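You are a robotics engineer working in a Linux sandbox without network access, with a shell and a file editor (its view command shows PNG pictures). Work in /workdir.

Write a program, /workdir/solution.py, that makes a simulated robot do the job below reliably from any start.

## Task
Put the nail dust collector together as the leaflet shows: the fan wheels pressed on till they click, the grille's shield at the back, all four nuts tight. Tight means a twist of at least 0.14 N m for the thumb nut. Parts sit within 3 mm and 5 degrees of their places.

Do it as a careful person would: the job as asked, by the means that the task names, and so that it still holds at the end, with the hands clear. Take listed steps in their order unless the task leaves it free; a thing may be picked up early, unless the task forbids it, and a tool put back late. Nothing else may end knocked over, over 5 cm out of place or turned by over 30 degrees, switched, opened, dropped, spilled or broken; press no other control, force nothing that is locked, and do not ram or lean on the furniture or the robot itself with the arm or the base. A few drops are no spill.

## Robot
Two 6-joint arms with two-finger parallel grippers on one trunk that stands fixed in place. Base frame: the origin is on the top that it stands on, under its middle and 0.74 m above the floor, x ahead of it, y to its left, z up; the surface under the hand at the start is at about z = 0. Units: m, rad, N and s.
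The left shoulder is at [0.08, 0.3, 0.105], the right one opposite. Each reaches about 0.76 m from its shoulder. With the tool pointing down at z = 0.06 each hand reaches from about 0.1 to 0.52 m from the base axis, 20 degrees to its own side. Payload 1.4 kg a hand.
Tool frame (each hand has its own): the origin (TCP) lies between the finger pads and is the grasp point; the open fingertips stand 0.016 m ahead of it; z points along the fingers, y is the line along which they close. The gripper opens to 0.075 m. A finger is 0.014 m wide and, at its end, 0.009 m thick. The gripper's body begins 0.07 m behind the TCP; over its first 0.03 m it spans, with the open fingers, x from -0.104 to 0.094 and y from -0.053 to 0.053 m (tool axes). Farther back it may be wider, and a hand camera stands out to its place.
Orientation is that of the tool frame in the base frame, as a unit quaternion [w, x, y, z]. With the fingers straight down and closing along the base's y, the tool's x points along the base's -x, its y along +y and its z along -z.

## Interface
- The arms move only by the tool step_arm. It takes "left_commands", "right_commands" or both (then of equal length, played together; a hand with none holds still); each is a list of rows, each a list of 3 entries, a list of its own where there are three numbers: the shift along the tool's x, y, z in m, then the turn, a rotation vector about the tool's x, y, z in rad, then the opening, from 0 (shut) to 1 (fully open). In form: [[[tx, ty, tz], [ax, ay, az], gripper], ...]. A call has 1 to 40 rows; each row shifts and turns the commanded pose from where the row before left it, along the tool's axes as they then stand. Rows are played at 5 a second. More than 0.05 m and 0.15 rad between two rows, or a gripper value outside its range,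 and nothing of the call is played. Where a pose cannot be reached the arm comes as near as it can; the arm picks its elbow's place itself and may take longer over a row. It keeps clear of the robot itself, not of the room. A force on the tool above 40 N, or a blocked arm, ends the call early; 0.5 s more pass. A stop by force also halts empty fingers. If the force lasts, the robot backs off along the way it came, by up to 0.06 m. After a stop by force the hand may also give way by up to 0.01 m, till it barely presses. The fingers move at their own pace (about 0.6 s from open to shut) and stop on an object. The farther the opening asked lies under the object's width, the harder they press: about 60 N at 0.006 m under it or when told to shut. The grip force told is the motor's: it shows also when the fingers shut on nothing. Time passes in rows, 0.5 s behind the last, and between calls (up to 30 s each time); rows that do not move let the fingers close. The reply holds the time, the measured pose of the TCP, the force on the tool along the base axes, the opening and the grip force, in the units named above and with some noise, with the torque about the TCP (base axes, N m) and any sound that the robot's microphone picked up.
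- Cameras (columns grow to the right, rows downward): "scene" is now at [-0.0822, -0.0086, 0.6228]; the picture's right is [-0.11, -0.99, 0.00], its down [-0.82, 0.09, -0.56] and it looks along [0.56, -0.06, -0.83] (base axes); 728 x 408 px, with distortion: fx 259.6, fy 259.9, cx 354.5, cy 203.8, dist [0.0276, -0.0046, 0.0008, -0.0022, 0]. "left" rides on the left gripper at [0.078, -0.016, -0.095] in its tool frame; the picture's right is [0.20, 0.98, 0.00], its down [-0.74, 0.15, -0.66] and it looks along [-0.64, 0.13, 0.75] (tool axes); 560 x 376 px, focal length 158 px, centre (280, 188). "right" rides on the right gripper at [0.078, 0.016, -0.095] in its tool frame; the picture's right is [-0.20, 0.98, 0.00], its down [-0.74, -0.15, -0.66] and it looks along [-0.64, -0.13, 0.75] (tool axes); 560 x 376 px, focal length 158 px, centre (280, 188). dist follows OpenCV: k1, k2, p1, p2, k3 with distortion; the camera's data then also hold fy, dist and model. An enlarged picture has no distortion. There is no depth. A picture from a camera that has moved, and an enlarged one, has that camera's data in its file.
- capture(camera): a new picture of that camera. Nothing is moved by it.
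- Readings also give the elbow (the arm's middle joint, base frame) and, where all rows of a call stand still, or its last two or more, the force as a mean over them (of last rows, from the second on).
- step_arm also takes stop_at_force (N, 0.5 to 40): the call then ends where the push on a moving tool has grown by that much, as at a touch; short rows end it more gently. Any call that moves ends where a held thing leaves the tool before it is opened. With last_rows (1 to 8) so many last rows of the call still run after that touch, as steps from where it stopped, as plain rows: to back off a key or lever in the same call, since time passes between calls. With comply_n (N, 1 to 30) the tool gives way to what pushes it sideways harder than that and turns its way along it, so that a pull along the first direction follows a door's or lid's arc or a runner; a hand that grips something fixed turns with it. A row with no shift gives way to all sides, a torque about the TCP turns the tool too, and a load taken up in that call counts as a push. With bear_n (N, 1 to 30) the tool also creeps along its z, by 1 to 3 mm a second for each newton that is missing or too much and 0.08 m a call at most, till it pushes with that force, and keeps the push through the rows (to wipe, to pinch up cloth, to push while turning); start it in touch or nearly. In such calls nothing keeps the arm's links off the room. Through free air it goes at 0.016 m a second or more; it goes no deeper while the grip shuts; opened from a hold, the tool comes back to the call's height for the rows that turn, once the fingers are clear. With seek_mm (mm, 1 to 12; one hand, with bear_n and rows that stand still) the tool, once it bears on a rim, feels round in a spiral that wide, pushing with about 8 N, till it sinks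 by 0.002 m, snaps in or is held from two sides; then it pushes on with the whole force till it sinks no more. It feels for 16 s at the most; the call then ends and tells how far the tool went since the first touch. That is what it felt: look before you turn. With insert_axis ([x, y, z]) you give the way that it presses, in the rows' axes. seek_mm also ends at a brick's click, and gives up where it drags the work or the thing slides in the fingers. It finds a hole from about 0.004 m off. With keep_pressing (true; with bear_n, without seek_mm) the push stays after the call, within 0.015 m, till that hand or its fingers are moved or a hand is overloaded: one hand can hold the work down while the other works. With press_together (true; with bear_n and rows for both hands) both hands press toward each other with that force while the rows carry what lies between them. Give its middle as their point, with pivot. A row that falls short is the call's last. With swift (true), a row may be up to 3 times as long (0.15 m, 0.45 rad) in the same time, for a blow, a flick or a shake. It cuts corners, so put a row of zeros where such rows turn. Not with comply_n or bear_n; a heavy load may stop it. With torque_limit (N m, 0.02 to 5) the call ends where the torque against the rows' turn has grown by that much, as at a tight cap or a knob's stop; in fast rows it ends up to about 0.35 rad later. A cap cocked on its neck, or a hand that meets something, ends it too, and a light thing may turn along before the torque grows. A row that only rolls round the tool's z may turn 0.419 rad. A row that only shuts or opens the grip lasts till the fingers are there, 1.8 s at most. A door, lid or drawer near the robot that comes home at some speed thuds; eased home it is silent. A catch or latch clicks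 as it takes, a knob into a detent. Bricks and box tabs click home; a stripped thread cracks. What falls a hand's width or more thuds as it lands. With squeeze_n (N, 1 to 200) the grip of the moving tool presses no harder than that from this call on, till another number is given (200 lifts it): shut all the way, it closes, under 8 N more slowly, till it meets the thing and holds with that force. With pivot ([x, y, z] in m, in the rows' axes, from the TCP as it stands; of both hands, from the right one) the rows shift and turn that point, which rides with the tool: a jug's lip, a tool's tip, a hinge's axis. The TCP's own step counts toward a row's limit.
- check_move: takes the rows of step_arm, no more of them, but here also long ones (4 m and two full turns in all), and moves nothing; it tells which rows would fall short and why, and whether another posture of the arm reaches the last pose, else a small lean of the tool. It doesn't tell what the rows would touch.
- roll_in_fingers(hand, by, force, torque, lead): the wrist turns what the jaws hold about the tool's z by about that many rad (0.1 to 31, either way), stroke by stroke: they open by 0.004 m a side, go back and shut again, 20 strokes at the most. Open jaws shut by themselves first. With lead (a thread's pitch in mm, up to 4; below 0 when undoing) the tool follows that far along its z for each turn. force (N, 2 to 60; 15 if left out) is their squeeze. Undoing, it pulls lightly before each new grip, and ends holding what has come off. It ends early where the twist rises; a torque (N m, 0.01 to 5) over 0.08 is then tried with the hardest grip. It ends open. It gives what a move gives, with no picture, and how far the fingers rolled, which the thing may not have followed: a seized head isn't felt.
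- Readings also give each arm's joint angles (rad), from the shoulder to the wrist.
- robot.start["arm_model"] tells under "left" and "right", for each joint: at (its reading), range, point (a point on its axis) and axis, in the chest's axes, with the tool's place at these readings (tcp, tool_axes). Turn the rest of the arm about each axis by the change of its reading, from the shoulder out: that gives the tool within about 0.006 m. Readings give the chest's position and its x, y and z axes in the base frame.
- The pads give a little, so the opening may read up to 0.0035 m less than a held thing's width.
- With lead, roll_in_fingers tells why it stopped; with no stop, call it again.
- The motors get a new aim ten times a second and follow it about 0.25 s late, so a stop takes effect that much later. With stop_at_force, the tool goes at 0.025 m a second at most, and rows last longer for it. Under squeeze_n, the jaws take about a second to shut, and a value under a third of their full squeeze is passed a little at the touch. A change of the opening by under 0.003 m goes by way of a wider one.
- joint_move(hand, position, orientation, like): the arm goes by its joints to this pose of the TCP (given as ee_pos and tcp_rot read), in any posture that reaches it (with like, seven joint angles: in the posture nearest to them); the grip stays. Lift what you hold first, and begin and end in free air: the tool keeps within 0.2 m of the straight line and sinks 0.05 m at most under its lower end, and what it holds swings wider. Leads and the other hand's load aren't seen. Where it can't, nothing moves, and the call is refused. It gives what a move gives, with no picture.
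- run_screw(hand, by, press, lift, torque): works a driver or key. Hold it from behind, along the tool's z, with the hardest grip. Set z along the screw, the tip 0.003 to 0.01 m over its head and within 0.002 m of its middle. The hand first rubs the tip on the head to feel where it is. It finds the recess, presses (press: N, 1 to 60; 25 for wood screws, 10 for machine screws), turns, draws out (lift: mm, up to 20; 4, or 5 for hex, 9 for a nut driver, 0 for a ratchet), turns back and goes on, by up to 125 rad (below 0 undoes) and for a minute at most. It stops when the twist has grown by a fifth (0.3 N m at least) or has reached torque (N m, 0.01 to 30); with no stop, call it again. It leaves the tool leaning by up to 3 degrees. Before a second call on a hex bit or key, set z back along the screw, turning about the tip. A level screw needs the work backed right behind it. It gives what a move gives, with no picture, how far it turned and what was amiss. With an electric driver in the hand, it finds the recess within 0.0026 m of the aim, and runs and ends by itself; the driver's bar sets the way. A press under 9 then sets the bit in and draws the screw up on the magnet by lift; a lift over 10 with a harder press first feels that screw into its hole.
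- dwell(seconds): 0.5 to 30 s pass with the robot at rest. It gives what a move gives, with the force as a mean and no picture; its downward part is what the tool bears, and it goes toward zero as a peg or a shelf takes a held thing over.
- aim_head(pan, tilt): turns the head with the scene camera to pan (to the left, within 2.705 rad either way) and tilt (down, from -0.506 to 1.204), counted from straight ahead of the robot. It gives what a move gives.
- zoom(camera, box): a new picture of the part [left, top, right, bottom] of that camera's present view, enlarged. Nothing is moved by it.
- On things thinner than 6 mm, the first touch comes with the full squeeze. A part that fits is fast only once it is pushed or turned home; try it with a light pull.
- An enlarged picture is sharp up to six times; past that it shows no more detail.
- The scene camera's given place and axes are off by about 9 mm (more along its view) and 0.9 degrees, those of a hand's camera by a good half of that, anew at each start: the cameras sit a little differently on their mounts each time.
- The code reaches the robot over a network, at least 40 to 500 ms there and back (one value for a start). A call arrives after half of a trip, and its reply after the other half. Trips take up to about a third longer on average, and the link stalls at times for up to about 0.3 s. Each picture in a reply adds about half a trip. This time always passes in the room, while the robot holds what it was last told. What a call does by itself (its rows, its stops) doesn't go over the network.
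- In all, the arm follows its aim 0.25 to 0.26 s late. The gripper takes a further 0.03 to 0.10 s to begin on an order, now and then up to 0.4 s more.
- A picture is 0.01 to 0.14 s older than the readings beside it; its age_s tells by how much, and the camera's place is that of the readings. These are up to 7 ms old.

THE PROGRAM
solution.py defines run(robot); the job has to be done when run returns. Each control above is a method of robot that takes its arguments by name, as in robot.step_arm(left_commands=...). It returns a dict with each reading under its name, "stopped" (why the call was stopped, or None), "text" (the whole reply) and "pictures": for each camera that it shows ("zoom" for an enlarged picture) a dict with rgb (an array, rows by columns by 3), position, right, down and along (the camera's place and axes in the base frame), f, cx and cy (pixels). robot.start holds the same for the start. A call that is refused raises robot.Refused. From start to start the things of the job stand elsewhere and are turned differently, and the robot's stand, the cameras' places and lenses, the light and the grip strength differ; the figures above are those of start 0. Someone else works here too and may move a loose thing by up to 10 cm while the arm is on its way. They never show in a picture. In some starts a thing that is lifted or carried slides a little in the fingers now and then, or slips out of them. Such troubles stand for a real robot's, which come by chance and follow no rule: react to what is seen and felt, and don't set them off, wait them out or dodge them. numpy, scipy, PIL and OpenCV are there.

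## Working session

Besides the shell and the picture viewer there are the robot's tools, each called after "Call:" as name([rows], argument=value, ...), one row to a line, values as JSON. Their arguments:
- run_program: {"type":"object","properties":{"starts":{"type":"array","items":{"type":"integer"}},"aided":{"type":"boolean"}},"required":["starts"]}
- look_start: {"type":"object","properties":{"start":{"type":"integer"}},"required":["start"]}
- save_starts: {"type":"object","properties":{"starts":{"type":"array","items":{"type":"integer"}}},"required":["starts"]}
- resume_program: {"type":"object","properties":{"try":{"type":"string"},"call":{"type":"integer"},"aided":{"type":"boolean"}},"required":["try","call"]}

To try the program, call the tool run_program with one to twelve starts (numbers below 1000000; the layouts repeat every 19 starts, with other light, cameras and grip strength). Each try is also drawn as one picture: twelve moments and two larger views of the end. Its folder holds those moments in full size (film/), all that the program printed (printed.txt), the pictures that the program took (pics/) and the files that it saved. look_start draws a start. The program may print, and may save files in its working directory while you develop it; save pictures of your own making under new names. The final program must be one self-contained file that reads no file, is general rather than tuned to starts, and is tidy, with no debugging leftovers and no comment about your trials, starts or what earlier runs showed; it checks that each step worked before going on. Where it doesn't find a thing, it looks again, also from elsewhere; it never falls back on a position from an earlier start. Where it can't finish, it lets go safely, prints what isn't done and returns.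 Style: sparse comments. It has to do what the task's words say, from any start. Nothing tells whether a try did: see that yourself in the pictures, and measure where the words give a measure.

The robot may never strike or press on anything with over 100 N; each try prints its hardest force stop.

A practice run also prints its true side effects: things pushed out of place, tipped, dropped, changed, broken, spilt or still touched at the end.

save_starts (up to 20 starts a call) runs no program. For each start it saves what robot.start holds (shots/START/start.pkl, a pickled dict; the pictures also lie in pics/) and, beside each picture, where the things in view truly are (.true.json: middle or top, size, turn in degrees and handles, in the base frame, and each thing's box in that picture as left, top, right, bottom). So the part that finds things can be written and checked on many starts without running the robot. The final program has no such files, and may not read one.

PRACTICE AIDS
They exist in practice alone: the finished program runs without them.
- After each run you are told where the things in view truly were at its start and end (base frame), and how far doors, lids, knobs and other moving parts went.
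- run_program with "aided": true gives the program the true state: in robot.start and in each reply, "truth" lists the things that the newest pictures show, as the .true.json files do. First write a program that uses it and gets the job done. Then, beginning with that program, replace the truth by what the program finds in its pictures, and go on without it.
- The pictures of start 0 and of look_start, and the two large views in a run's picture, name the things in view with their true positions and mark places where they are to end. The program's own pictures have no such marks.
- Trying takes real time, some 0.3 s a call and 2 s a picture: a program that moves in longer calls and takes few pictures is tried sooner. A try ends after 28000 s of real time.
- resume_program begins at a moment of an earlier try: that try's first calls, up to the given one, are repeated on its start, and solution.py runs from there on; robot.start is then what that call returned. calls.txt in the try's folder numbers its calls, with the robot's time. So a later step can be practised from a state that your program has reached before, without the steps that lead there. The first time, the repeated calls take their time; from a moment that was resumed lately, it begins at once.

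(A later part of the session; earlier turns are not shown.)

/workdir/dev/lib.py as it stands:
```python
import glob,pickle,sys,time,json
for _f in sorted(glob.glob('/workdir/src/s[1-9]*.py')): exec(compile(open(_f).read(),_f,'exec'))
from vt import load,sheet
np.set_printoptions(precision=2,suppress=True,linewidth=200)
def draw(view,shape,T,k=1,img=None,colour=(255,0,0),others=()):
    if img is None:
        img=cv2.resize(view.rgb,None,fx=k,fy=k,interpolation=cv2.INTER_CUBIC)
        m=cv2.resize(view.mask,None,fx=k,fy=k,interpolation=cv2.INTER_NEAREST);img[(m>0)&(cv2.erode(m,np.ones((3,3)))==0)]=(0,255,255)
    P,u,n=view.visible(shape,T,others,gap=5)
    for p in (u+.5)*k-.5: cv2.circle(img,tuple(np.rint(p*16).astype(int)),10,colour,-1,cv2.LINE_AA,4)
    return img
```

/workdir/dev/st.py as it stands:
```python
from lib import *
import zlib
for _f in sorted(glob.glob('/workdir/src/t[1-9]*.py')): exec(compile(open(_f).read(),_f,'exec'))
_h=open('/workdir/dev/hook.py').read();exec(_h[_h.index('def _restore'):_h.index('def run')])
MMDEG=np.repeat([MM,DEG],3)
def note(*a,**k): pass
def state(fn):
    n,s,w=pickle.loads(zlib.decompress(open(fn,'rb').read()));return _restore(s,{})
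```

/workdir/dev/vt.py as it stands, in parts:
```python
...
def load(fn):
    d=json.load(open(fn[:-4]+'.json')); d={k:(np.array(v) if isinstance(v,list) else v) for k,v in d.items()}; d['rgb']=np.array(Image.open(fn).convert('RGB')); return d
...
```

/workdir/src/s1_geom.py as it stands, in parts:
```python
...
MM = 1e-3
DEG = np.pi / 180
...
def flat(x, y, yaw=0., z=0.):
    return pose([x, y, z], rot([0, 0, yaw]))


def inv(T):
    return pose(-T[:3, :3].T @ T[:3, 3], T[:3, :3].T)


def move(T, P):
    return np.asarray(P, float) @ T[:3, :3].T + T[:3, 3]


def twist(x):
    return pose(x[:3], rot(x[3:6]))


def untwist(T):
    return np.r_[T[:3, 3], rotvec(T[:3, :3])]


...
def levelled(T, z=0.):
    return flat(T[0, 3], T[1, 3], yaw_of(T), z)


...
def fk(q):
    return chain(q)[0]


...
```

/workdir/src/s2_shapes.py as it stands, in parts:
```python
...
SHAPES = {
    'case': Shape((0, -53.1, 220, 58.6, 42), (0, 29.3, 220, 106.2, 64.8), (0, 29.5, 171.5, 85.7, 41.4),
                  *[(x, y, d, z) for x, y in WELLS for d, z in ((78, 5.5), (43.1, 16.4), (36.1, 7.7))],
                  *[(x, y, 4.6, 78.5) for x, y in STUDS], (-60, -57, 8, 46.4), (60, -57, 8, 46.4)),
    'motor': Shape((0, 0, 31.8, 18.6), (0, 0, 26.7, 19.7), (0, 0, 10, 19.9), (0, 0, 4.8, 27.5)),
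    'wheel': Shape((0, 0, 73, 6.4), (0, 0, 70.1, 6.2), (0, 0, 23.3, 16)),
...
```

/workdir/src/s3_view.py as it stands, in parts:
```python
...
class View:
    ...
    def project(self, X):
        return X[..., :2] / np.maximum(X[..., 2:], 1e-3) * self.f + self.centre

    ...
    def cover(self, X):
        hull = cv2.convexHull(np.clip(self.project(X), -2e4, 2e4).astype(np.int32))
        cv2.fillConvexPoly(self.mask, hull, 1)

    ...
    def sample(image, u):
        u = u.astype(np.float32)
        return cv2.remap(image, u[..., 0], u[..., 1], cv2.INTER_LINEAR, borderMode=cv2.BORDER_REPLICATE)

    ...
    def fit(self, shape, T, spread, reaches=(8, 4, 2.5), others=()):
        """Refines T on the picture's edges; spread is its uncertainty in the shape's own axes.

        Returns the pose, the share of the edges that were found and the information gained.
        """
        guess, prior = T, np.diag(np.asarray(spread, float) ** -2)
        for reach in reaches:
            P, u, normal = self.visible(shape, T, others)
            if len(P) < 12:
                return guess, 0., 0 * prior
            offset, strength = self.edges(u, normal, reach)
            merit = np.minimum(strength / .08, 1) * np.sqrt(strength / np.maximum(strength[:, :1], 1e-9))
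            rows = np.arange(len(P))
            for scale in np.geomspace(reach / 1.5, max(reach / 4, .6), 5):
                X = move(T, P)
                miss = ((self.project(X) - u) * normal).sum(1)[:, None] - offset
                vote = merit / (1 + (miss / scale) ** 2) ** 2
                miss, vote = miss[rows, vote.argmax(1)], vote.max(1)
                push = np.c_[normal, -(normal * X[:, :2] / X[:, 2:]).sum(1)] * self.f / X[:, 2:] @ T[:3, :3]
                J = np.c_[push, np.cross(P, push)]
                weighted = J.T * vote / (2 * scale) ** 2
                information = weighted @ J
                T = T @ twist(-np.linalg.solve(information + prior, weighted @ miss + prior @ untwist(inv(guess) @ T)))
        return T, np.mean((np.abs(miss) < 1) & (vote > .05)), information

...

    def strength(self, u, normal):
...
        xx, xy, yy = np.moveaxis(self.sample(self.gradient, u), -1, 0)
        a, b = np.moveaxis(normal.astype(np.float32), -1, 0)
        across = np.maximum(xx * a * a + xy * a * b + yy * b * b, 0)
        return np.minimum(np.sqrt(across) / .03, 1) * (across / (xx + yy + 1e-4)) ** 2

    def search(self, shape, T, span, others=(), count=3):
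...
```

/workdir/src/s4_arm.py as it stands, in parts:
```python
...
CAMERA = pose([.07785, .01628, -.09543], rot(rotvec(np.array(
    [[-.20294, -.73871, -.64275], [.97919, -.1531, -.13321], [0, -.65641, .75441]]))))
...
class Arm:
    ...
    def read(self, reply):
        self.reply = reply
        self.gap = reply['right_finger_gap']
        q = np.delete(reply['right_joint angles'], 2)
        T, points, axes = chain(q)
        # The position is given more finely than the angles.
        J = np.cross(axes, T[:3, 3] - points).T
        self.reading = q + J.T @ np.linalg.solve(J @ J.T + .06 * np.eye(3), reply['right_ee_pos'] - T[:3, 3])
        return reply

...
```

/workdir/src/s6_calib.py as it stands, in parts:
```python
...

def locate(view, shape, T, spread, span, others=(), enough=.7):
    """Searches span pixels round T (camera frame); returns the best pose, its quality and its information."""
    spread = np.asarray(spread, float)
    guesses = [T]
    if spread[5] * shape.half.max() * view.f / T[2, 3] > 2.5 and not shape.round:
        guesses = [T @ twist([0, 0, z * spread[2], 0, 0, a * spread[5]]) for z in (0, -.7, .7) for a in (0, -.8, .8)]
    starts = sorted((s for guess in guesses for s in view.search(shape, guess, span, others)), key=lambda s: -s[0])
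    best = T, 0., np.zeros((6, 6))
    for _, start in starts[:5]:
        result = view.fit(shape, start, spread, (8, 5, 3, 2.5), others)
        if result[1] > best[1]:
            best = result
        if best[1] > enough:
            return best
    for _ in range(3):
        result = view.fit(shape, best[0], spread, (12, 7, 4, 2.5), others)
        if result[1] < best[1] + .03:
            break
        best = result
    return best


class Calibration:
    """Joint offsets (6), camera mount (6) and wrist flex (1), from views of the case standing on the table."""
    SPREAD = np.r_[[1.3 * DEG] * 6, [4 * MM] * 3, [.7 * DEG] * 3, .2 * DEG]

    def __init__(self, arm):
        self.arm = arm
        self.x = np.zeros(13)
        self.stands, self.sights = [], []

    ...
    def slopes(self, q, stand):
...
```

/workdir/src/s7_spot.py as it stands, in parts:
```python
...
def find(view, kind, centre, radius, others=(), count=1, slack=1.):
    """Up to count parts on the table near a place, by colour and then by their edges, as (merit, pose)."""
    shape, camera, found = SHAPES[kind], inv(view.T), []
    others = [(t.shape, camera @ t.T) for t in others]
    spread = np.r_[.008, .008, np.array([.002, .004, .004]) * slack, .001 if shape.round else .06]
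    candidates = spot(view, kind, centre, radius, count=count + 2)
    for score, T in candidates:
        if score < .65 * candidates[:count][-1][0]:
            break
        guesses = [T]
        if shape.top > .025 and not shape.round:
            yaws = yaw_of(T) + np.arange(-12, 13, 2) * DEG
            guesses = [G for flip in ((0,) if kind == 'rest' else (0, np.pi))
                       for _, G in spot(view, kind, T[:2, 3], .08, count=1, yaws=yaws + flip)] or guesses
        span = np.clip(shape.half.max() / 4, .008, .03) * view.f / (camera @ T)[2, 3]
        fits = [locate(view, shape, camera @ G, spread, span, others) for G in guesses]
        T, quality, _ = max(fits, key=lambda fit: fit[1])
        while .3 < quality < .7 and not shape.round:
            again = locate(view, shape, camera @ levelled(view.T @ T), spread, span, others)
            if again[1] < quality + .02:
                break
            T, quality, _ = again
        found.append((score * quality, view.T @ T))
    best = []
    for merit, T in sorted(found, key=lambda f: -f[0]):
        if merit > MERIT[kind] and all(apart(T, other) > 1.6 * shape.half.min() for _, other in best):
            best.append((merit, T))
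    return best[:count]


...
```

View /workdir/view/a.png

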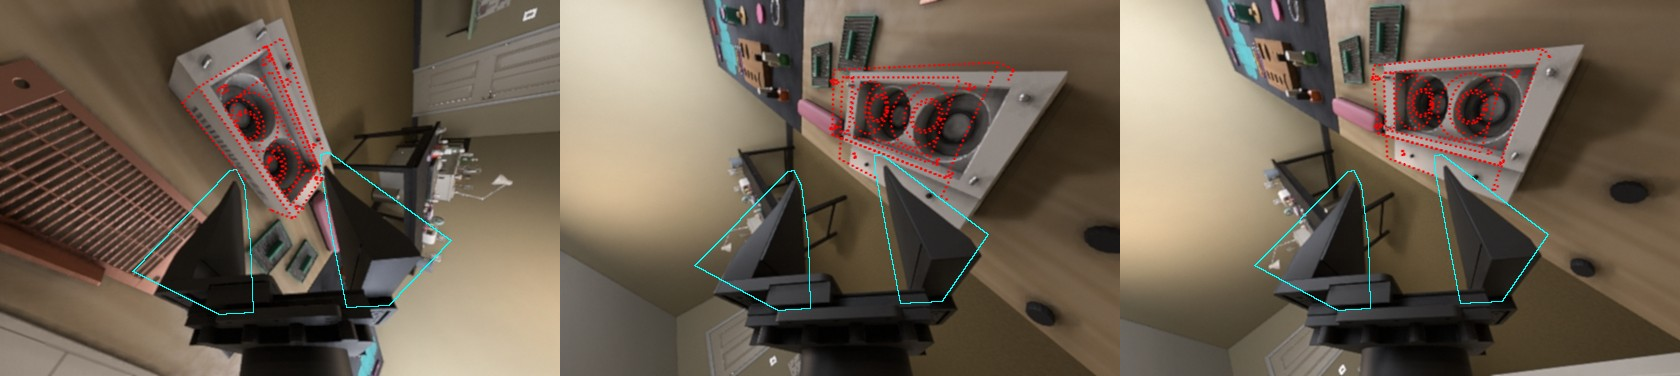

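```bash
cd /workdir; python3 - <<'E'
def sub(fn,a,b):
    s=open(fn).read();assert a in s,(fn,a);open(fn,'w').write(s.replace(a,b))
s=open('src/s6_calib.py').read()
a=s.index('def locate(');b=s.index('class Calibration')
s=s[:a]+'''def locate(view, shape, T, spread, span, others=(), enough=.6, rounds=2):
    """Searches span pixels round T (camera frame); returns the best pose, its quality and its information."""
    spread, random = np.asarray(spread, float), np.random.default_rng(0)
    best = T, 0., np.zeros((6, 6))
    for count in (0, 8, 24, 24)[:rounds + 1]:
        guesses = [(T, best[0])[i % 2] @ twist(random.normal(size=6) * spread * 1.2) for i in range(count)] or [T]
        starts = sorted((s for guess in guesses for s in view.search(shape, guess, span, others)), key=lambda s: -s[0])
        for _, start in starts[:2 + count // 8]:
            result = view.fit(shape, start, spread, (8, 5, 3, 2.5), others)
            if best[1] < result[1] < enough:
                result = max(result, view.fit(shape, result[0], spread, (10, 6, 4, 2.5), others), key=lambda r: r[1])
            best = max(best, result, key=lambda r: r[1])
            if best[1] > enough:
                return best
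    return best


'''+s[b:]
open('src/s6_calib.py','w').write(s)
sub('src/s3_view.py',"return T, np.mean((np.abs(miss) < 1) & (vote > .05)), information","""aligned = self.alignment(self.project(move(T, P))[None], normal)[0] > .75
        return T, np.mean((np.abs(miss) < 1) & (vote > .05) & aligned), information""")
sub('src/s3_view.py','''    def strength(self, u, normal):
        """How clearly an edge with this normal runs through each pixel, from 0 to 1."""
        xx, xy, yy = np.moveaxis(self.sample(self.gradient, u), -1, 0)
        a, b = np.moveaxis(normal.astype(np.float32), -1, 0)
        across = np.maximum(xx * a * a + xy * a * b + yy * b * b, 0)
        return np.minimum(np.sqrt(across) / .03, 1) * (across / (xx + yy + 1e-4)) ** 2
''','''    def slopes(self, u, normal):
        """The squared gradient at each pixel along the normal, and in all."""
        xx, xy, yy = np.moveaxis(self.sample(self.gradient, u), -1, 0)
        a, b = np.moveaxis(normal.astype(np.float32), -1, 0)
        return np.maximum(xx * a * a + xy * a * b + yy * b * b, 0), xx + yy + 1e-9

    def strength(self, u, normal):
        across, total = self.slopes(u, normal)
        return np.minimum(np.sqrt(across) / .03, 1) * (across / (total + 1e-4)) ** 2
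''')
sub('src/s3_view.py',"self.alignment(self.project(move(T, P))[None], normal)[0] > .75","np.divide(*self.slopes(self.project(move(T, P))[None], normal))[0] > .85")
sub('src/s7_spot.py',"""        while .3 < quality < .7 and not shape.round:
            again = locate(view, shape, camera @ levelled(view.T @ T), spread, span, others)
            if again[1] < quality + .02:
                break
            T, quality, _ = again
""","""        if .25 < quality < .6 and not shape.round:
            again = locate(view, shape, camera @ levelled(view.T @ T), spread, span, others)
            T, quality = again[:2] if again[1] > quality else (T, quality)
""")
sub('src/s7_spot.py',"fits = [locate(view, shape, camera @ G, spread, span, others) for G in guesses]","fits = [locate(view, shape, camera @ G, spread, span, others, rounds=1 - shape.round) for G in guesses]")
E
cat >> dev/st.py <<'E'
def replay(run,k):
    log,views=pickle.load(open(run+'/log.pkl','rb'));_,n,T,f,c,seen,gap,mount=[v for v in views if v[0]==k][0]
    fn=[x for x in sorted(glob.glob(run+'/pics/*.png')) if int(x.split('/')[-1].split('_')[0])<=n];fn=max(fn,key=lambda x:int(x.split('/')[-1].split('_')[0]))
    v=View(load(fn));v.T=T
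    for side in (-1, 1):
        v.cover(move(inv(mount), np.array([(x, side * (gap / MM / 2 + y), z) for z, xs, ys in ((18, (-9, 9), (-2, 5)), (-20, (-45, 14), (-2, 10)), (-66, (-70, 17), (-2, 27))) for x in xs for y in ys]) * MM))
    return v,seen,[l for l in log if l[0]<=n and 'right_ee_pos' in l[3]][-1][3]
E
cat > dev/t6.py <<'E'
from st import *
ims=[]
for run,ks in(('runs/014_start2',range(1,7)),('runs/013_start2',(1,2,3))):
  for k in ks:
    v,seen,r=replay(run,k);v.T=fk(np.delete(r['right_joint angles'],2))@CAMERA;T0=inv(v.T)@flat(.495,-.262,143*DEG);t0=time.time()
    q0=v.fit(SHAPES['case'],seen,[.01]*3+[.05]*3)[1]
    T,q,_=locate(v,SHAPES['case'],T0,[.02,.02,.012,.05,.05,.07],40,rounds=3);print(round(q0,2),round(q,2),untwist(inv(T0)@T)/MMDEG,round(time.time()-t0,1))
E
python3 dev/t6.py
```

```text
0.16 0.27 [-54.35   8.4   -6.51   0.76   0.62   1.11] 2.0
0.06 0.3 [  48.97 -118.76  -28.37    0.34   -3.94   24.22] 5.3
0.14 0.7 [ 42.63 -28.45   7.96  -6.55  -6.24   0.42] 3.5
0.08 0.32 [-164.7   -55.77  103.39   14.15   26.69   20.57] 5.8
0.09 0.18 [-37.12  34.19  47.45  -0.7   18.21  -3.48] 5.7
0.16 0.38 [ 60.27  45.38   1.87 -10.42  -3.85  11.12] 5.7
0.0 0.34 [-54.06   5.39  -5.42  -0.02   0.37   1.08] 1.8
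0.11 0.7 [  5.11  52.25 -22.48   2.45  -3.98 -12.76] 3.1
0.12 0.38 [-57.85 -41.21 -11.64 -11.74  -1.75  -5.49] 5.8
```

```bash
cd /workdir; ls; wc -l src/*.py dev/*.py; cat src/s1_geom.py src/s2_shapes.py
```

```text
dev
pics
runs
shots
solution.py
src
start0
view
   178 src/s1_geom.py
   108 src/s2_shapes.py
   126 src/s3_view.py
   149 src/s4_arm.py
    81 src/s5_world.py
    81 src/s6_calib.py
   176 src/s7_spot.py
   221 src/s8_plan.py
   376 src/s9_job.py
   147 src/t1_fit.py
    31 dev/ba.py
    32 dev/ba2.py
    46 dev/base.py
    20 dev/common.py
    55 dev/e1.py
    13 dev/e2.py
    16 dev/e3.py
    36 dev/e4.py
    25 dev/e5.py
    26 dev/e6.py
    25 dev/e7.py
     9 dev/e8.py
    15 dev/e9.py
    76 dev/hook.py
    20 dev/k0.py
    83 dev/kin.py
    28 dev/lay.py
    11 dev/lib.py
    19 dev/log.py
     9 dev/mk.py
     5 dev/o.py
    11 dev/q.py
     9 dev/shapes.py
    15 dev/st.py
    22 dev/sv.py
    40 dev/t.py
     8 dev/t2.py
    33 dev/t3.py
    19 dev/t4.py
    25 dev/t5.py
     7 dev/t6.py
    46 dev/t7.py
   219 dev/vis.py
    15 dev/vt.py
    52 dev/x1.py
  2764 total
"""Assembles the nail dust collector with the right arm."""
from functools import cached_property

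import cv2
import numpy as np

MM = 1e-3
DEG = np.pi / 180
UP = np.array([0, 0, 1.])


# ---------------------------------------------------------------- geometry

def unit(v):
    v = np.asarray(v, float)
    return v / np.maximum(np.linalg.norm(v, axis=-1, keepdims=True), 1e-12)


def skew(v):
    return np.array([[0, -v[2], v[1]], [v[2], 0, -v[0]], [-v[1], v[0], 0]])


def rot(v):
    return cv2.Rodrigues(np.asarray(v, float))[0]


def rotvec(R):
    v = np.array([R[2, 1] - R[1, 2], R[0, 2] - R[2, 0], R[1, 0] - R[0, 1]]) / 2
    sine, cosine = np.linalg.norm(v), (np.trace(R) - 1) / 2
    return v * np.arctan2(sine, cosine) / max(sine, 1e-12) if cosine > -.9 else cv2.Rodrigues(R)[0].ravel()


def pose(p=(0, 0, 0), R=None):
    T = np.eye(4)
    T[:3, 3] = p
    if R is not None:
        T[:3, :3] = R
    return T


def flat(x, y, yaw=0., z=0.):
    return pose([x, y, z], rot([0, 0, yaw]))


def inv(T):
    return pose(-T[:3, :3].T @ T[:3, 3], T[:3, :3].T)


def move(T, P):
    return np.asarray(P, float) @ T[:3, :3].T + T[:3, 3]


def twist(x):
    return pose(x[:3], rot(x[3:6]))


def untwist(T):
    return np.r_[T[:3, 3], rotvec(T[:3, :3])]


def adjoint(T):
    R = T[:3, :3]
    return np.block([[R, skew(T[:3, 3]) @ R], [np.zeros((3, 3)), R]])


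def raised(T, height):
    return pose(height * UP) @ T


def yaw_of(T):
    return np.arctan2(T[1, 0] - T[0, 1], T[0, 0] + T[1, 1])


def lean_of(T):
    return np.arccos(np.clip(T[2, 2], -1, 1))


def levelled(T, z=0.):
    return flat(T[0, 3], T[1, 3], yaw_of(T), z)


def wrap(angle, period=2 * np.pi):
    return (angle + period / 2) % period - period / 2


def apart(A, B):
    return np.linalg.norm(A[:2, 3] - B[:2, 3])


# ---------------------------------------------------------------- kinematics of the right arm

FOOT = np.array([.06, -.3])
JOINT_POINTS = np.array([[.06, -.3, .064], [.08, -.3, .105], [.08, -.3, .369],
                         [.325, -.3, .429], [.3989, -.3, .429], [.4343, -.3, .429]])
JOINT_AXES = np.array([[0, 0, 1.], [0, 1, 0], [0, 1, 0], [0, 1, 0], [0, 0, -1], [1, 0, 0]])
Q_ZERO = np.array([0, 0, 1, 0, 1, 0]) * np.pi / 2
Q_LOW = np.array([-1.2, -1.45, .45, -1.46, .4, -1.96])
Q_HIGH = np.array([2.2, 1.95, 2.95, 1.46, 2.74, 1.96])
TOOL_ZERO = pose([.5653, -.3, .385], [[0, 0, 1], [0, 1, 0], [-1, 0, 0]])
SHOULDER = np.eye(6)[1]


def chain(q):
    """Tool pose, and a point on each joint's axis with its direction."""
    R, t = np.eye(3), np.zeros(3)
    points, axes = [], []
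    for p, a, angle in zip(JOINT_POINTS, JOINT_AXES, q - Q_ZERO):
        points.append(R @ p + t)
        axes.append(R @ a)
        R = R @ rot(a * angle)
        t = points[-1] - R @ p
    return pose(t, R) @ TOOL_ZERO, np.array(points), np.array(axes)


def fk(q):
    return chain(q)[0]


def ik(T, slack=0.):
    wrist = move(T, [-.044, 0, -.1664])
    q1 = np.arctan2(*(wrist[:2] - FOOT)[::-1])
    R = rot([0, 0, -q1]) @ T[:3, :3] @ TOOL_ZERO[:3, :3].T
    pitch = np.arctan2(-R[2, 0], R[0, 0])
    r = np.hypot(*(wrist[:2] - FOOT)) - .02 - .0739 * np.cos(pitch)
    z = wrist[2] - .105 + .0739 * np.sin(pitch)
    upper, fore = .264, np.hypot(.245, .06)
    cosine = (r * r + z * z - upper * upper - fore * fore) / (2 * upper * fore)
    if abs(cosine) > 1:
        return None
    bend = np.arccos(cosine)
    q2 = np.arctan2(r, z) - np.arctan2(fore * np.sin(bend), upper + fore * cosine)
    q3 = bend + np.arctan2(.06, .245)
    q = np.array([q1, q2, q3, pitch - q2 - q3 + np.pi / 2,
                  np.arccos(np.clip(R[1, 0], -1, 1)), np.arctan2(-R[1, 2], R[1, 1])])
    return q if np.all(q > Q_LOW - slack) and np.all(q < Q_HIGH + slack) else None


def shifted(q, step):
    """The posture that moves the tool by a small step, giving up some of its direction at a joint's limit."""
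    goal = pose(step) @ fk(q)
    exact = ik(goal)
    if exact is not None:
        return exact
    for _ in range(3):
        T, points, axes = chain(q)
        J = np.c_[np.cross(axes, T[:3, 3] - points), axes * .05].T
        miss = np.r_[goal[:3, 3] - T[:3, 3], rotvec(goal[:3, :3] @ T[:3, :3].T) * .05]
        for _ in range(2):
            new = q + J.T @ np.linalg.solve(J @ J.T + 1e-5 * np.eye(6), miss)
            J = J * ((new > Q_LOW) & (new < Q_HIGH))
        q = np.clip(new, Q_LOW, Q_HIGH)
    return q


def polar(reach, bearing):
    return FOOT + reach * np.array([np.cos(bearing), np.sin(bearing)])


def reach_of(T):
    return np.linalg.norm(T[:2, 3] - FOOT)


def bearing_of(T):
    return np.arctan2(*(T[:2, 3] - FOOT)[::-1])


def hand_points(gap):
    """Points on the surface of the fingers, the gripper's body and its camera, in the tool frame."""
    points = []
    for s in (0, 5, 11, 18, 26, 35, 45, 56, 68, 80):
        back, front = np.interp(s, [0, 55, 80], [7, 59, 100]), 7 + s * .08
        for x in np.linspace(-back, front, int((back + front) / 11) + 2):
            thick = np.interp(x, [-back - 1, -back / 3], [7, np.interp(s, [18, 64], [9, 24])])
            points += [(x, side * (gap / MM / 2 + y), 16 - s) for side in (-1, 1) for y in (0, thick)]
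    points += [(x, y, z) for x in (-104, -75, -45, -15, 16) for y in (-53, -26, 0, 26, 53) for z in (-70, -100)]
    points += [(x, y, z) for x in (45, 70, 96) for y in (-3, 37) for z in (-84, -120)]
    points += [(x - 44, y, z) for x, y in ((38, 0), (0, 38), (-38, 0), (0, -38)) for z in (-135, -175)]
    return np.array(points) * MM


# ---------------------------------------------------------------- shapes of the parts

class Shape:
    """Upright boxes (x, y, width, depth, top) and discs (x, y, diameter, top) in mm; later ones override earlier."""

    def __init__(self, *prisms):
        self.prisms = [np.array(p, float) * MM for p in prisms]
        self.top = max(p[-1] for p in self.prisms)
        self.half = np.max([np.abs(p[:2]) + (p[2:4] if len(p) == 5 else p[2]) / 2 for p in self.prisms], 0)
        self.round = len(self.prisms[0]) == 4

    def height(self, xy):
        h = np.zeros(xy.shape[:-1])
        for p in self.prisms:
            dx, dy = np.abs(xy[..., 0] - p[0]), np.abs(xy[..., 1] - p[1])
            h[np.hypot(dx, dy) < p[2] / 2 if len(p) == 4 else (dx < p[2] / 2) & (dy < p[3] / 2)] = p[-1]
        return h

    @cached_property
    def grid(self):
        gx, gy = (np.arange(-h - MM, h + MM, MM / 2) for h in self.half)
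        return self.height(np.stack(np.meshgrid(gx, gy, indexing='ij'), -1))

    def lookup(self, xy):
        i = np.clip(np.rint((xy + self.half + MM) / (MM / 2)).astype(int), 0, np.array(self.grid.shape) - 1)
        return self.grid[i[..., 0], i[..., 1]]

    @cached_property
    def sole(self):
        gx, gy = (np.linspace(-h, h, int(h / .008) + 3) for h in self.half)
        xy = np.stack(np.meshgrid(gx, gy), -1).reshape(-1, 2)
        if self.round:
            xy = unit(xy) * np.abs(xy).max(1, keepdims=True)
        return np.c_[xy, np.zeros(len(xy))]

    @staticmethod
    def upright_edge(xy, low, high):
        z = np.linspace(low, high, max(0, int((high - low) / MM)) + 2)[2:-2]
        return np.c_[np.tile(xy, (len(z), 1)), z, np.tile([0, 0, 1, 1], (len(z), 1))]

    @cached_property
    def edges(self):
        """Rows of point, direction and the height of the wall that stands on the edge (1 where none does)."""
        edges = []
        for p in self.prisms:
            if len(p) == 4:
                a = np.linspace(0, 2 * np.pi, max(24, int(2 * np.pi * p[2] / MM)), endpoint=False)
                out = np.c_[np.cos(a), np.sin(a)]
                xy = p[:2] + out * p[2] / 2
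            else:
                xy, out = [], []
                for n in np.array([[1., 0], [0, 1], [-1, 0], [0, -1]]):
                    t = n[::-1] * [-1, 1]
                    s = np.linspace(-1, 1, int(abs(t @ p[2:4]) / MM) + 2)[1:-1, None]
                    xy.append(p[:2] + (n + s * t) * p[2:4] / 2)
                    out.append(np.tile(n, (len(s), 1)))
                    corner = p[:2] + (n + t) * p[2:4] / 2
                    h = np.sort(self.height(corner + np.array([[1, 1], [1, -1], [-1, 1], [-1, -1]]) * .2 * MM))
                    edges.append(self.upright_edge(corner, *(h[2:] if h[3] - h[2] > h[1] - h[0] else h[:2])))
                xy, out = np.vstack(xy), np.vstack(out)
            inner, outer = self.height(xy - out * .2 * MM), self.height(xy + out * .2 * MM)
            wall = np.abs(inner - outer)
            ok = (wall > .1 * MM) & (inner == p[-1])
            along = np.c_[-out[:, 1], out[:, 0], 0 * wall]
            edges.append(np.c_[xy, np.maximum(inner, outer), along, np.ones(len(xy))][ok])
            edges.append(np.c_[xy, np.minimum(inner, outer), along, wall][ok])
        return np.vstack(edges)

    def outline(self, eye):
        edges = [self.edges]
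        for p in self.prisms:
            d = eye[:2] - p[:2]
            if len(p) == 4 and np.hypot(*d) > p[2]:
                for a in np.arctan2(d[1], d[0]) + np.array([1, -1]) * np.arccos(p[2] / 2 / np.hypot(*d)):
                    n = np.array([np.cos(a), np.sin(a)])
                    heights = self.lookup(p[:2] + n * (p[2] / 2 + np.array([[.45], [-.45]]) * MM))
                    edges.append(self.upright_edge(p[:2] + n * p[2] / 2, *heights))
        return np.vstack(edges)

    def hides(self, P, eye, skip=1.2 * MM):
        ray = unit(eye - P) + 1e-9
        a, b = (np.r_[-self.half, 0] - P) / ray, (np.r_[self.half, self.top] - P) / ray
        near, far = np.maximum(np.minimum(a, b).max(1), skip), np.maximum(a, b).min(1)
        hit = np.flatnonzero(far > near)
        s = near[hit, None] + (far - near)[hit, None] * np.linspace(0, 1, 40) ** 1.5
        X = P[hit, None] + ray[hit, None] * s[..., None]
        hidden = np.zeros(len(P), bool)
        hidden[hit] = (self.lookup(X[..., :2]) > np.maximum(X[..., 2], 0) + .4 * MM).any(1)
        return hidden


WELLS = [(-43.4, 29.5), (43.4, 29.5)]
STUDS = [(x, 29.5 + y) for x in (-98, 98) for y in (-36, 36)]
SHAPES = {
    'case': Shape((0, -53.1, 220, 58.6, 42), (0, 29.3, 220, 106.2, 64.8), (0, 29.5, 171.5, 85.7, 41.4),
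                  *[(x, y, d, z) for x, y in WELLS for d, z in ((78, 5.5), (43.1, 16.4), (36.1, 7.7))],
                  *[(x, y, 4.6, 78.5) for x, y in STUDS], (-60, -57, 8, 46.4), (60, -57, 8, 46.4)),
    'motor': Shape((0, 0, 31.8, 18.6), (0, 0, 26.7, 19.7), (0, 0, 10, 19.9), (0, 0, 4.8, 27.5)),
    'wheel': Shape((0, 0, 73, 6.4), (0, 0, 70.1, 6.2), (0, 0, 23.3, 16)),
    'guard': Shape((0, 0, 169.6, 83.7, 2.8), (0, 0, 5.2, 83.7, 22)),
    'filter': Shape((0, 0, 78.4, 83.2, 8.8), (0, 0, 74.3, 78.4, 8.6), (0, 0, 6.2, 40.3, 20.3)),
    'grille': Shape((0, 0, 220, 106, 3), (0, 51.4, 90.4, 3.2, 28), *[(x, y - 29.5, 7, 0) for x, y in STUDS]),
    'nut': Shape((0, 0, 21.4, 14.8), (0, 0, 19.6, 16.4)),
    'rest': Shape((0, 0, 194, 47, 11), (0, 0, 186, 42, 31)),
    'leaflet': Shape(*[(0, 4 * i, 420, 193 - 8 * i, 14.5 * i + 6) for i in range(19)]),
}
```

```bash
cd /workdir; cat src/s3_view.py src/s4_arm.py src/s5_world.py
```

```text
# ---------------------------------------------------------------- pictures and edge fitting

class View:
    def __init__(self, picture):
        rgb = np.asarray(picture['rgb'])
        self.f, self.centre = picture['f'], np.array([picture['cx'], picture['cy']]) - .5
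        if picture.get('dist') is not None:
            ideal = np.array([[self.f, 0, self.centre[0]], [0, self.f, self.centre[1]], [0, 0, 1]])
            real = ideal.copy()
            real[1, 1] = picture['fy']
            rgb = cv2.undistort(rgb, real, np.asarray(picture['dist'], float), None, ideal)
        self.rgb = rgb
        self.size = np.array(rgb.shape[1::-1])
        self.log = np.log(cv2.GaussianBlur(rgb.astype(np.float32), (0, 0), .7) + 40)
        U, _, V = np.linalg.svd(np.c_[picture['right'], picture['down'], picture['along']])
        self.T = pose(picture['position'], U @ V)
        self.mask = np.zeros(rgb.shape[:2], np.uint8)

    def project(self, X):
        return X[..., :2] / np.maximum(X[..., 2:], 1e-3) * self.f + self.centre

    def shows(self, u, border=3):
        i = np.rint(np.clip(u, 0, self.size - 1)).astype(int)
        return ((u > border) & (u < self.size - 1 - border)).all(-1) & (self.mask[i[..., 1], i[..., 0]] == 0)

    def cover(self, X):
        hull = cv2.convexHull(np.clip(self.project(X), -2e4, 2e4).astype(np.int32))
        cv2.fillConvexPoly(self.mask, hull, 1)

    @staticmethod
    def sample(image, u):
        u = u.astype(np.float32)
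        return cv2.remap(image, u[..., 0], u[..., 1], cv2.INTER_LINEAR, borderMode=cv2.BORDER_REPLICATE)

    def visible(self, shape, T, others=(), gap=3., most=900):
        """Edge points in sight of a shape at T (camera frame), with their pixels and normals."""
        eye = inv(T)[:3, 3]
        E = shape.outline(eye)
        X = move(T, E[:, :3])
        u = self.project(X)
        along = self.project(X + E[:, 3:6] @ T[:3, :3].T * MM) - u
        normal = unit(along)[:, ::-1] * [-1, 1]
        wall = self.project(X + np.outer(np.minimum(E[:, 6], .02), T[:3, 2])) - u
        ok = (X[:, 2] > .03) & self.shows(u) & ((E[:, 6] == 1) | (np.abs((wall * normal).sum(1)) > 4))
        walk = np.cumsum(np.minimum(np.linalg.norm(np.diff(u, axis=0, prepend=u[:1]), axis=1) / gap, 1))
        ok &= np.diff(np.floor(walk), prepend=0) > 0
        ok &= np.cumsum(ok) % (ok.sum() // most + 1) == 0
        ok[ok] = ~shape.hides(E[ok, :3], eye)
        for other, place in others:
            ok[ok] = ~other.hides(move(inv(place), X[ok]), inv(place)[:3, 3])
        return E[ok, :3], u[ok], normal[ok]

    def edges(self, u, normal, reach):
        """Offsets and strengths of the three strongest edges along each normal."""
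        s = np.arange(-reach - 1, reach + 1.01, .5)
        line = u[:, None] + normal[:, None] * s[:, None]
        along = (normal[:, ::-1] * [-1, 1])[:, None]
        profile = sum(self.sample(self.log, line + along * k) for k in (-1.2, 0, 1.2)) / 3
        slope = np.linalg.norm(profile[:, 2:] - profile[:, :-2], axis=2)
        a, b, c = slope[:, :-2], slope[:, 1:-1], slope[:, 2:]
        peak = np.where((b > a) & (b >= c) & (b > .012) & self.shows(line[:, 2:-2], 1), b, 0)
        offset = s[2:-2] + .25 * (a - c) / np.minimum(a - 2 * b + c, -1e-9)
        best = np.argsort(-peak, 1)[:, :3]
        return np.take_along_axis(offset, best, 1), np.take_along_axis(peak, best, 1)

    def fit(self, shape, T, spread, reaches=(8, 4, 2.5), others=()):
        """Refines T on the picture's edges; spread is its uncertainty in the shape's own axes.

        Returns the pose, the share of the edges that were found and the information gained.
        """
        guess, prior = T, np.diag(np.asarray(spread, float) ** -2)
        for reach in reaches:
            P, u, normal = self.visible(shape, T, others)
            if len(P) < 12:
                return guess, 0., 0 * prior
            offset, strength = self.edges(u, normal, reach)
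            merit = np.minimum(strength / .08, 1) * np.sqrt(strength / np.maximum(strength[:, :1], 1e-9))
            rows = np.arange(len(P))
            for scale in np.geomspace(reach / 1.5, max(reach / 4, .6), 5):
                X = move(T, P)
                miss = ((self.project(X) - u) * normal).sum(1)[:, None] - offset
                vote = merit / (1 + (miss / scale) ** 2) ** 2
                miss, vote = miss[rows, vote.argmax(1)], vote.max(1)
                push = np.c_[normal, -(normal * X[:, :2] / X[:, 2:]).sum(1)] * self.f / X[:, 2:] @ T[:3, :3]
                J = np.c_[push, np.cross(P, push)]
                weighted = J.T * vote / (2 * scale) ** 2
                information = weighted @ J
                T = T @ twist(-np.linalg.solve(information + prior, weighted @ miss + prior @ untwist(inv(guess) @ T)))
        aligned = np.divide(*self.slopes(self.project(move(T, P))[None], normal))[0] > .85
        return T, np.mean((np.abs(miss) < 1) & (vote > .05) & aligned), information

    @cached_property
    def tints(self):
        r, g, b = np.moveaxis(np.log(cv2.GaussianBlur(self.rgb.astype(np.float32), (0, 0), .6) + 6), 2, 0)
        return np.dstack([r - g, g - b, (r + g + b) / 3])

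    @cached_property
    def gradient(self):
        smooth = cv2.GaussianBlur(self.log, (0, 0), 1.2)
        gx, gy = (cv2.Sobel(smooth, cv2.CV_32F, *k) / 8 for k in ((1, 0), (0, 1)))
        return np.dstack([(gx * gx).sum(2), 2 * (gx * gy).sum(2), (gy * gy).sum(2)])

    def slopes(self, u, normal):
        """The squared gradient at each pixel along the normal, and in all."""
        xx, xy, yy = np.moveaxis(self.sample(self.gradient, u), -1, 0)
        a, b = np.moveaxis(normal.astype(np.float32), -1, 0)
        return np.maximum(xx * a * a + xy * a * b + yy * b * b, 0), xx + yy + 1e-9

    def strength(self, u, normal):
        across, total = self.slopes(u, normal)
        return np.minimum(np.sqrt(across) / .03, 1) * (across / (total + 1e-4)) ** 2

    def search(self, shape, T, span, others=(), count=3):
        """The best matches as (score, pose) when the outline is shifted by up to span pixels."""
        P, _, normal = self.visible(shape, T, others, gap=6, most=500)
        if len(P) < 8:
            return [(0., T)]
        X = move(T, P)
        u = self.project(X)
        pan, tilt = (self.project(X @ rot(a / self.f).T) - u for a in np.eye(3)[:2])
        s = np.arange(-span, span + .1, 1.5)
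        score = np.array([self.strength(u + a * pan + s[:, None, None] * tilt, normal).mean(1) for a in s])
        peaks = sorted(np.argwhere(score == cv2.dilate(score, np.ones((3, 3)))), key=lambda p: -score[tuple(p)])
        return [(score[i, j], pose(R=rot(np.array([s[i], s[j], 0]) / self.f)) @ T) for i, j in peaks[:count]]


# ---------------------------------------------------------------- the arm

OPEN = .075
CAMERA = pose([.07785, .01628, -.09543], rot(rotvec(np.array(
    [[-.20294, -.73871, -.64275], [.97919, -.1531, -.13321], [0, -.65641, .75441]]))))
RUN_UP = np.array([.015, -.04, -.035, .035, .03, .03])
STIFFNESS = np.array([80, 80, 80, 10, 10, 10])


class Trouble(Exception):
    pass


def lead(q, force):
    """How far the aim must lead the joints for the tool to exert a force."""
    T, points, axes = chain(q)
    return np.cross(axes, T[:3, 3] - points) @ force / STIFFNESS


class Arm:
    """Joint angles are true ones (reading plus calibrated error), apart from aim, which the motors are given."""

    def __init__(self, robot):
        self.robot = robot
        self.offset, self.mount, self.flex = np.zeros(6), CAMERA, .4 * DEG
        self.lag = np.array([4, -10, -6, 7, 7, 8]) * 1e-3
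        self.opening, self.adrift = OPEN, False
        self.read(robot.start)
        self.aim = self.reading.copy()

    def read(self, reply):
        self.reply = reply
        self.gap = reply['right_finger_gap']
        q = np.delete(reply['right_joint angles'], 2)
        T, points, axes = chain(q)
        # The position is given more finely than the angles.
        J = np.cross(axes, T[:3, 3] - points).T
        self.reading = q + J.T @ np.linalg.solve(J @ J.T + .06 * np.eye(3), reply['right_ee_pos'] - T[:3, 3])
        return reply

    def error(self, q):
        return self.offset + np.eye(6)[3] * self.flex * np.cos(q[1:4].sum() - np.pi / 2) * np.sin(q[4])

    @property
    def q(self):
        return self.reading + self.error(self.reading)

    @property
    def tool(self):
        return fk(self.q)

    @property
    def target(self):
        return self.aim + self.error(self.aim)

    def play(self, aims, **options):
        """One row for each aim; returns why the motion was stopped, if it was."""
        for first in range(0, len(aims), 40):
            batch = aims[first:first + 40]
            poses = [fk(q) for q in [self.aim, *batch]]
            steps = [untwist(inv(a) @ b) for a, b in zip(poses, poses[1:])]
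            rows = [[s[:3].tolist(), s[3:].tolist(), float(np.clip(self.opening / OPEN, 0, 1))] for s in steps]
            self.read(self.robot.step_arm(right_commands=rows, **options))
            self.aim = batch[-1].copy()
            if self.reply['stopped']:
                self.aim, self.adrift = self.reading.copy(), True
                return self.reply['stopped']

    def resync(self):
        """In free air: sets the commanded pose anew after the robot has changed it by itself."""
        if self.adrift:
            T = fk(self.aim)
            turn = rotvec(T[:3, :3])
            angle = np.linalg.norm(turn)
            try:
                self.read(self.robot.joint_move(
                    hand='right', position=T[:3, 3].tolist(), like=np.insert(self.aim, 2, 0).tolist(),
                    orientation=np.r_[np.cos(angle / 2), unit(turn) * np.sin(angle / 2)].tolist()))
                self.adrift = False
            except self.robot.Refused:
                pass

    def follow(self, path, pace=.03, **options):
        """Goes through the postures with about pace metres a row."""
        knots = np.array([self.aim] + [q - self.error(q) for q in path])
        fine = np.vstack([knots[:1]] + [np.linspace(a, b, int(np.abs(b - a).max() / .1) + 2)[1:]
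                                        for a, b in zip(knots, knots[1:])])
        poses = [fk(q) for q in fine]
        steps = np.array([untwist(inv(a) @ b) for a, b in zip(poses, poses[1:])])
        cost = np.max([np.linalg.norm(steps[:, :3], axis=1) / pace,
                       np.linalg.norm(steps[:, 3:], axis=1) / min(.135, 8 * pace),
                       np.abs(np.diff(fine, axis=0)).max(1) / .2], 0)
        time = np.r_[0, np.cumsum(cost + 1e-6)]
        at = np.linspace(0, time[-1], int(time[-1]) + 2)[1:]
        return self.play(np.array([np.interp(at, time, column) for column in fine.T]).T, **options)

    def shift(self, step, pace=.01, **options):
        """Moves the aim along a straight line, or as nearly so as the joints allow."""
        count = int(np.linalg.norm(step) / .008) + 1
        path = [self.target]
        for _ in range(count):
            path.append(shifted(path[-1], np.asarray(step) / count))
        return self.follow(path[1:], pace, **options)

    def grip(self, opening, **options):
        self.opening = opening
        return self.play([self.aim], **options)

    def settle(self, goal, points=((0, 0, 0),), tolerance=.7 * MM, tries=8):
        """Friction stops each joint short of its aim, so it always runs up from the same side and is corrected."""
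        want = move(fk(goal), points)
        for attempt in range(tries):
            aim = goal - self.error(goal) - self.lag
            if np.abs(aim + RUN_UP - self.aim).max() > .07:
                self.follow([goal + RUN_UP], .015)
            self.play([aim + RUN_UP * k for k in (.5, 1, 1, 2 / 3, 1 / 3, 0)])
            self.lag = np.clip(self.lag + (self.q - goal) * (.6 if attempt else .9), -.06, .06)
            miss = np.abs((move(self.tool, points) - want) * [1, 1, .5]).max()
            if miss < tolerance * (1 + attempt / 8):
                break
        return miss

    def look(self, points=None, margin=.015):
        """A hand camera picture, enlarged to take in the given points."""
        camera = self.tool @ self.mount
        box = None
        if points is not None:
            whole = View(self.robot.start['pictures']['right'])
            X = move(inv(camera), points)
            u = whole.project(X)
            rim = (margin * whole.f / np.maximum(X[:, 2:], .03))
            low, high = np.maximum((u - rim).min(0), 0), np.minimum((u + rim).max(0), whole.size)
            half = whole.size / 2 * np.clip(((high - low) / whole.size).max(), 1 / 4.5, 1)
            middle = np.clip((low + high) / 2, half, whole.size - half)
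            if half[0] < .42 * whole.size[0]:
                box = np.r_[middle - half, middle + half].tolist()
        if box:
            view = View(self.robot.zoom(camera='right', box=box)['pictures']['zoom'])
        else:
            view = View(self.robot.capture(camera='right')['pictures']['right'])
        view.T = camera
        for side in (-1, 1):
            finger = [(x, side * (self.gap / MM / 2 + y), z)
                      for z, xs, ys in ((18, (-9, 9), (-2, 5)), (-20, (-45, 14), (-2, 10)), (-66, (-70, 17), (-2, 27)))
                      for x in xs for y in ys]
            view.cover(move(inv(self.mount), np.array(finger) * MM))
        return view


# ---------------------------------------------------------------- the things on the table

class Thing:
    def __init__(self, kind, T):
        self.kind, self.shape, self.T = kind, SHAPES[kind], T
        self.seat = None

    def corners(self, T=None):
        x, y = self.shape.half
        box = [(a, b, c) for a in (-x, x) for b in (-y, y) for c in (0, self.shape.top)]
        return move(self.T if T is None else T, box)


class Relief:
    """Heights over the table, spread sideways by a margin."""
    CELL, LOW, SIZE = .002, np.array([-.3, -1.]), np.array([640, 760])

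    def __init__(self, things, fixed=None, margin=0.):
        self.map = np.zeros(self.SIZE, np.float32) if fixed is None else fixed.copy()
        for thing in things:
            corners = thing.corners()
            (i, j), (k, m) = self.cell(corners.min(0)), self.cell(corners.max(0)) + 2
            xy = self.LOW + self.CELL * np.stack(np.mgrid[i:k, j:m], -1)
            h = thing.shape.height(move(inv(levelled(thing.T)), np.dstack([xy, 0 * xy[..., 0]]))[..., :2])
            patch = self.map[i:k, j:m]
            patch[:] = np.maximum(patch, np.where(h > 0, h + thing.T[2, 3], 0)[:patch.shape[0], :patch.shape[1]])
        size = 2 * int(round(margin / self.CELL)) + 1
        self.map = cv2.dilate(self.map, cv2.getStructuringElement(cv2.MORPH_ELLIPSE, (size, size)))

    @classmethod
    def cell(cls, P):
        return np.clip(np.rint((P[..., :2] - cls.LOW) / cls.CELL).astype(int), 0, cls.SIZE - 1)

    def at(self, P):
        i = self.cell(P)
        return self.map[i[..., 0], i[..., 1]]

    def clearance(self, P):
        return (P[..., 2] - self.at(P)).min(-1)


def robot_relief():
    """The arm's own foot, the camera's pole and the idle hand."""
    heights = np.zeros(Relief.SIZE, np.float32)
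    for xy, radius, height in (((.06, -.33), .04, .012), ((.06, -.27), .04, .012), ((.06, -.235), .035, .012),
                               (FOOT, .05, .12), ((0, 0), .037, .7)):
        cv2.circle(heights, Relief.cell(np.array(xy))[::-1].tolist(), int(radius / Relief.CELL), height, -1)
    heights[:Relief.cell(np.array([.52, 0]))[0], Relief.cell(np.array([0, .23]))[1]:] = .7
    return heights


def arm_points(q, hand):
    T, joints, axes = chain(q)
    links = np.vstack([np.linspace(joints[2], joints[3], 6), joints[4:]])
    return np.vstack([move(T, hand), *[links + axes[1] * side - .035 * UP for side in (-.04, 0, .04)]]), joints[1], axes[1]


def plan_travel(start, goal, hand, relief, room=.018):
    """The straight way between two postures, with the shoulder raised wherever something is in the way."""
    length = max(np.linalg.norm(fk(start)[:3, 3] - fk(goal)[:3, 3]) / .015, np.abs(goal - start).max() / .08)
    line = np.linspace(start, goal, int(length) + 2)
    lifts = np.arange(0, 1.1, .025)
    need = []
    for q in line:
        P, pivot, axis = arm_points(q, hand)
        turns = np.array([rot(-axis * lift).T for lift in lifts])
        free = relief.clearance((P - pivot) @ turns + pivot) > room
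        if not free.any():
            return None
        need.append(lifts[free.argmax()])
    # The shoulder's angle follows the hull of its limits, so the arm rises once and comes down once.
    limit = line[:, 1] - np.array(need)
    limit = np.minimum(limit, np.minimum(np.r_[limit[1:], limit[-1]], np.r_[limit[0], limit[:-1]]) + .01)
    hull = [0]
    while hull[-1] < len(line) - 1:
        i = hull[-1]
        hull.append(i + 1 + int(np.argmin((limit[i + 1:] - limit[i]) / np.arange(1, len(line) - i))))
    line[:, 1] = np.maximum(np.interp(np.arange(len(line)), hull, limit[hull]), Q_LOW[1])
    return line
```

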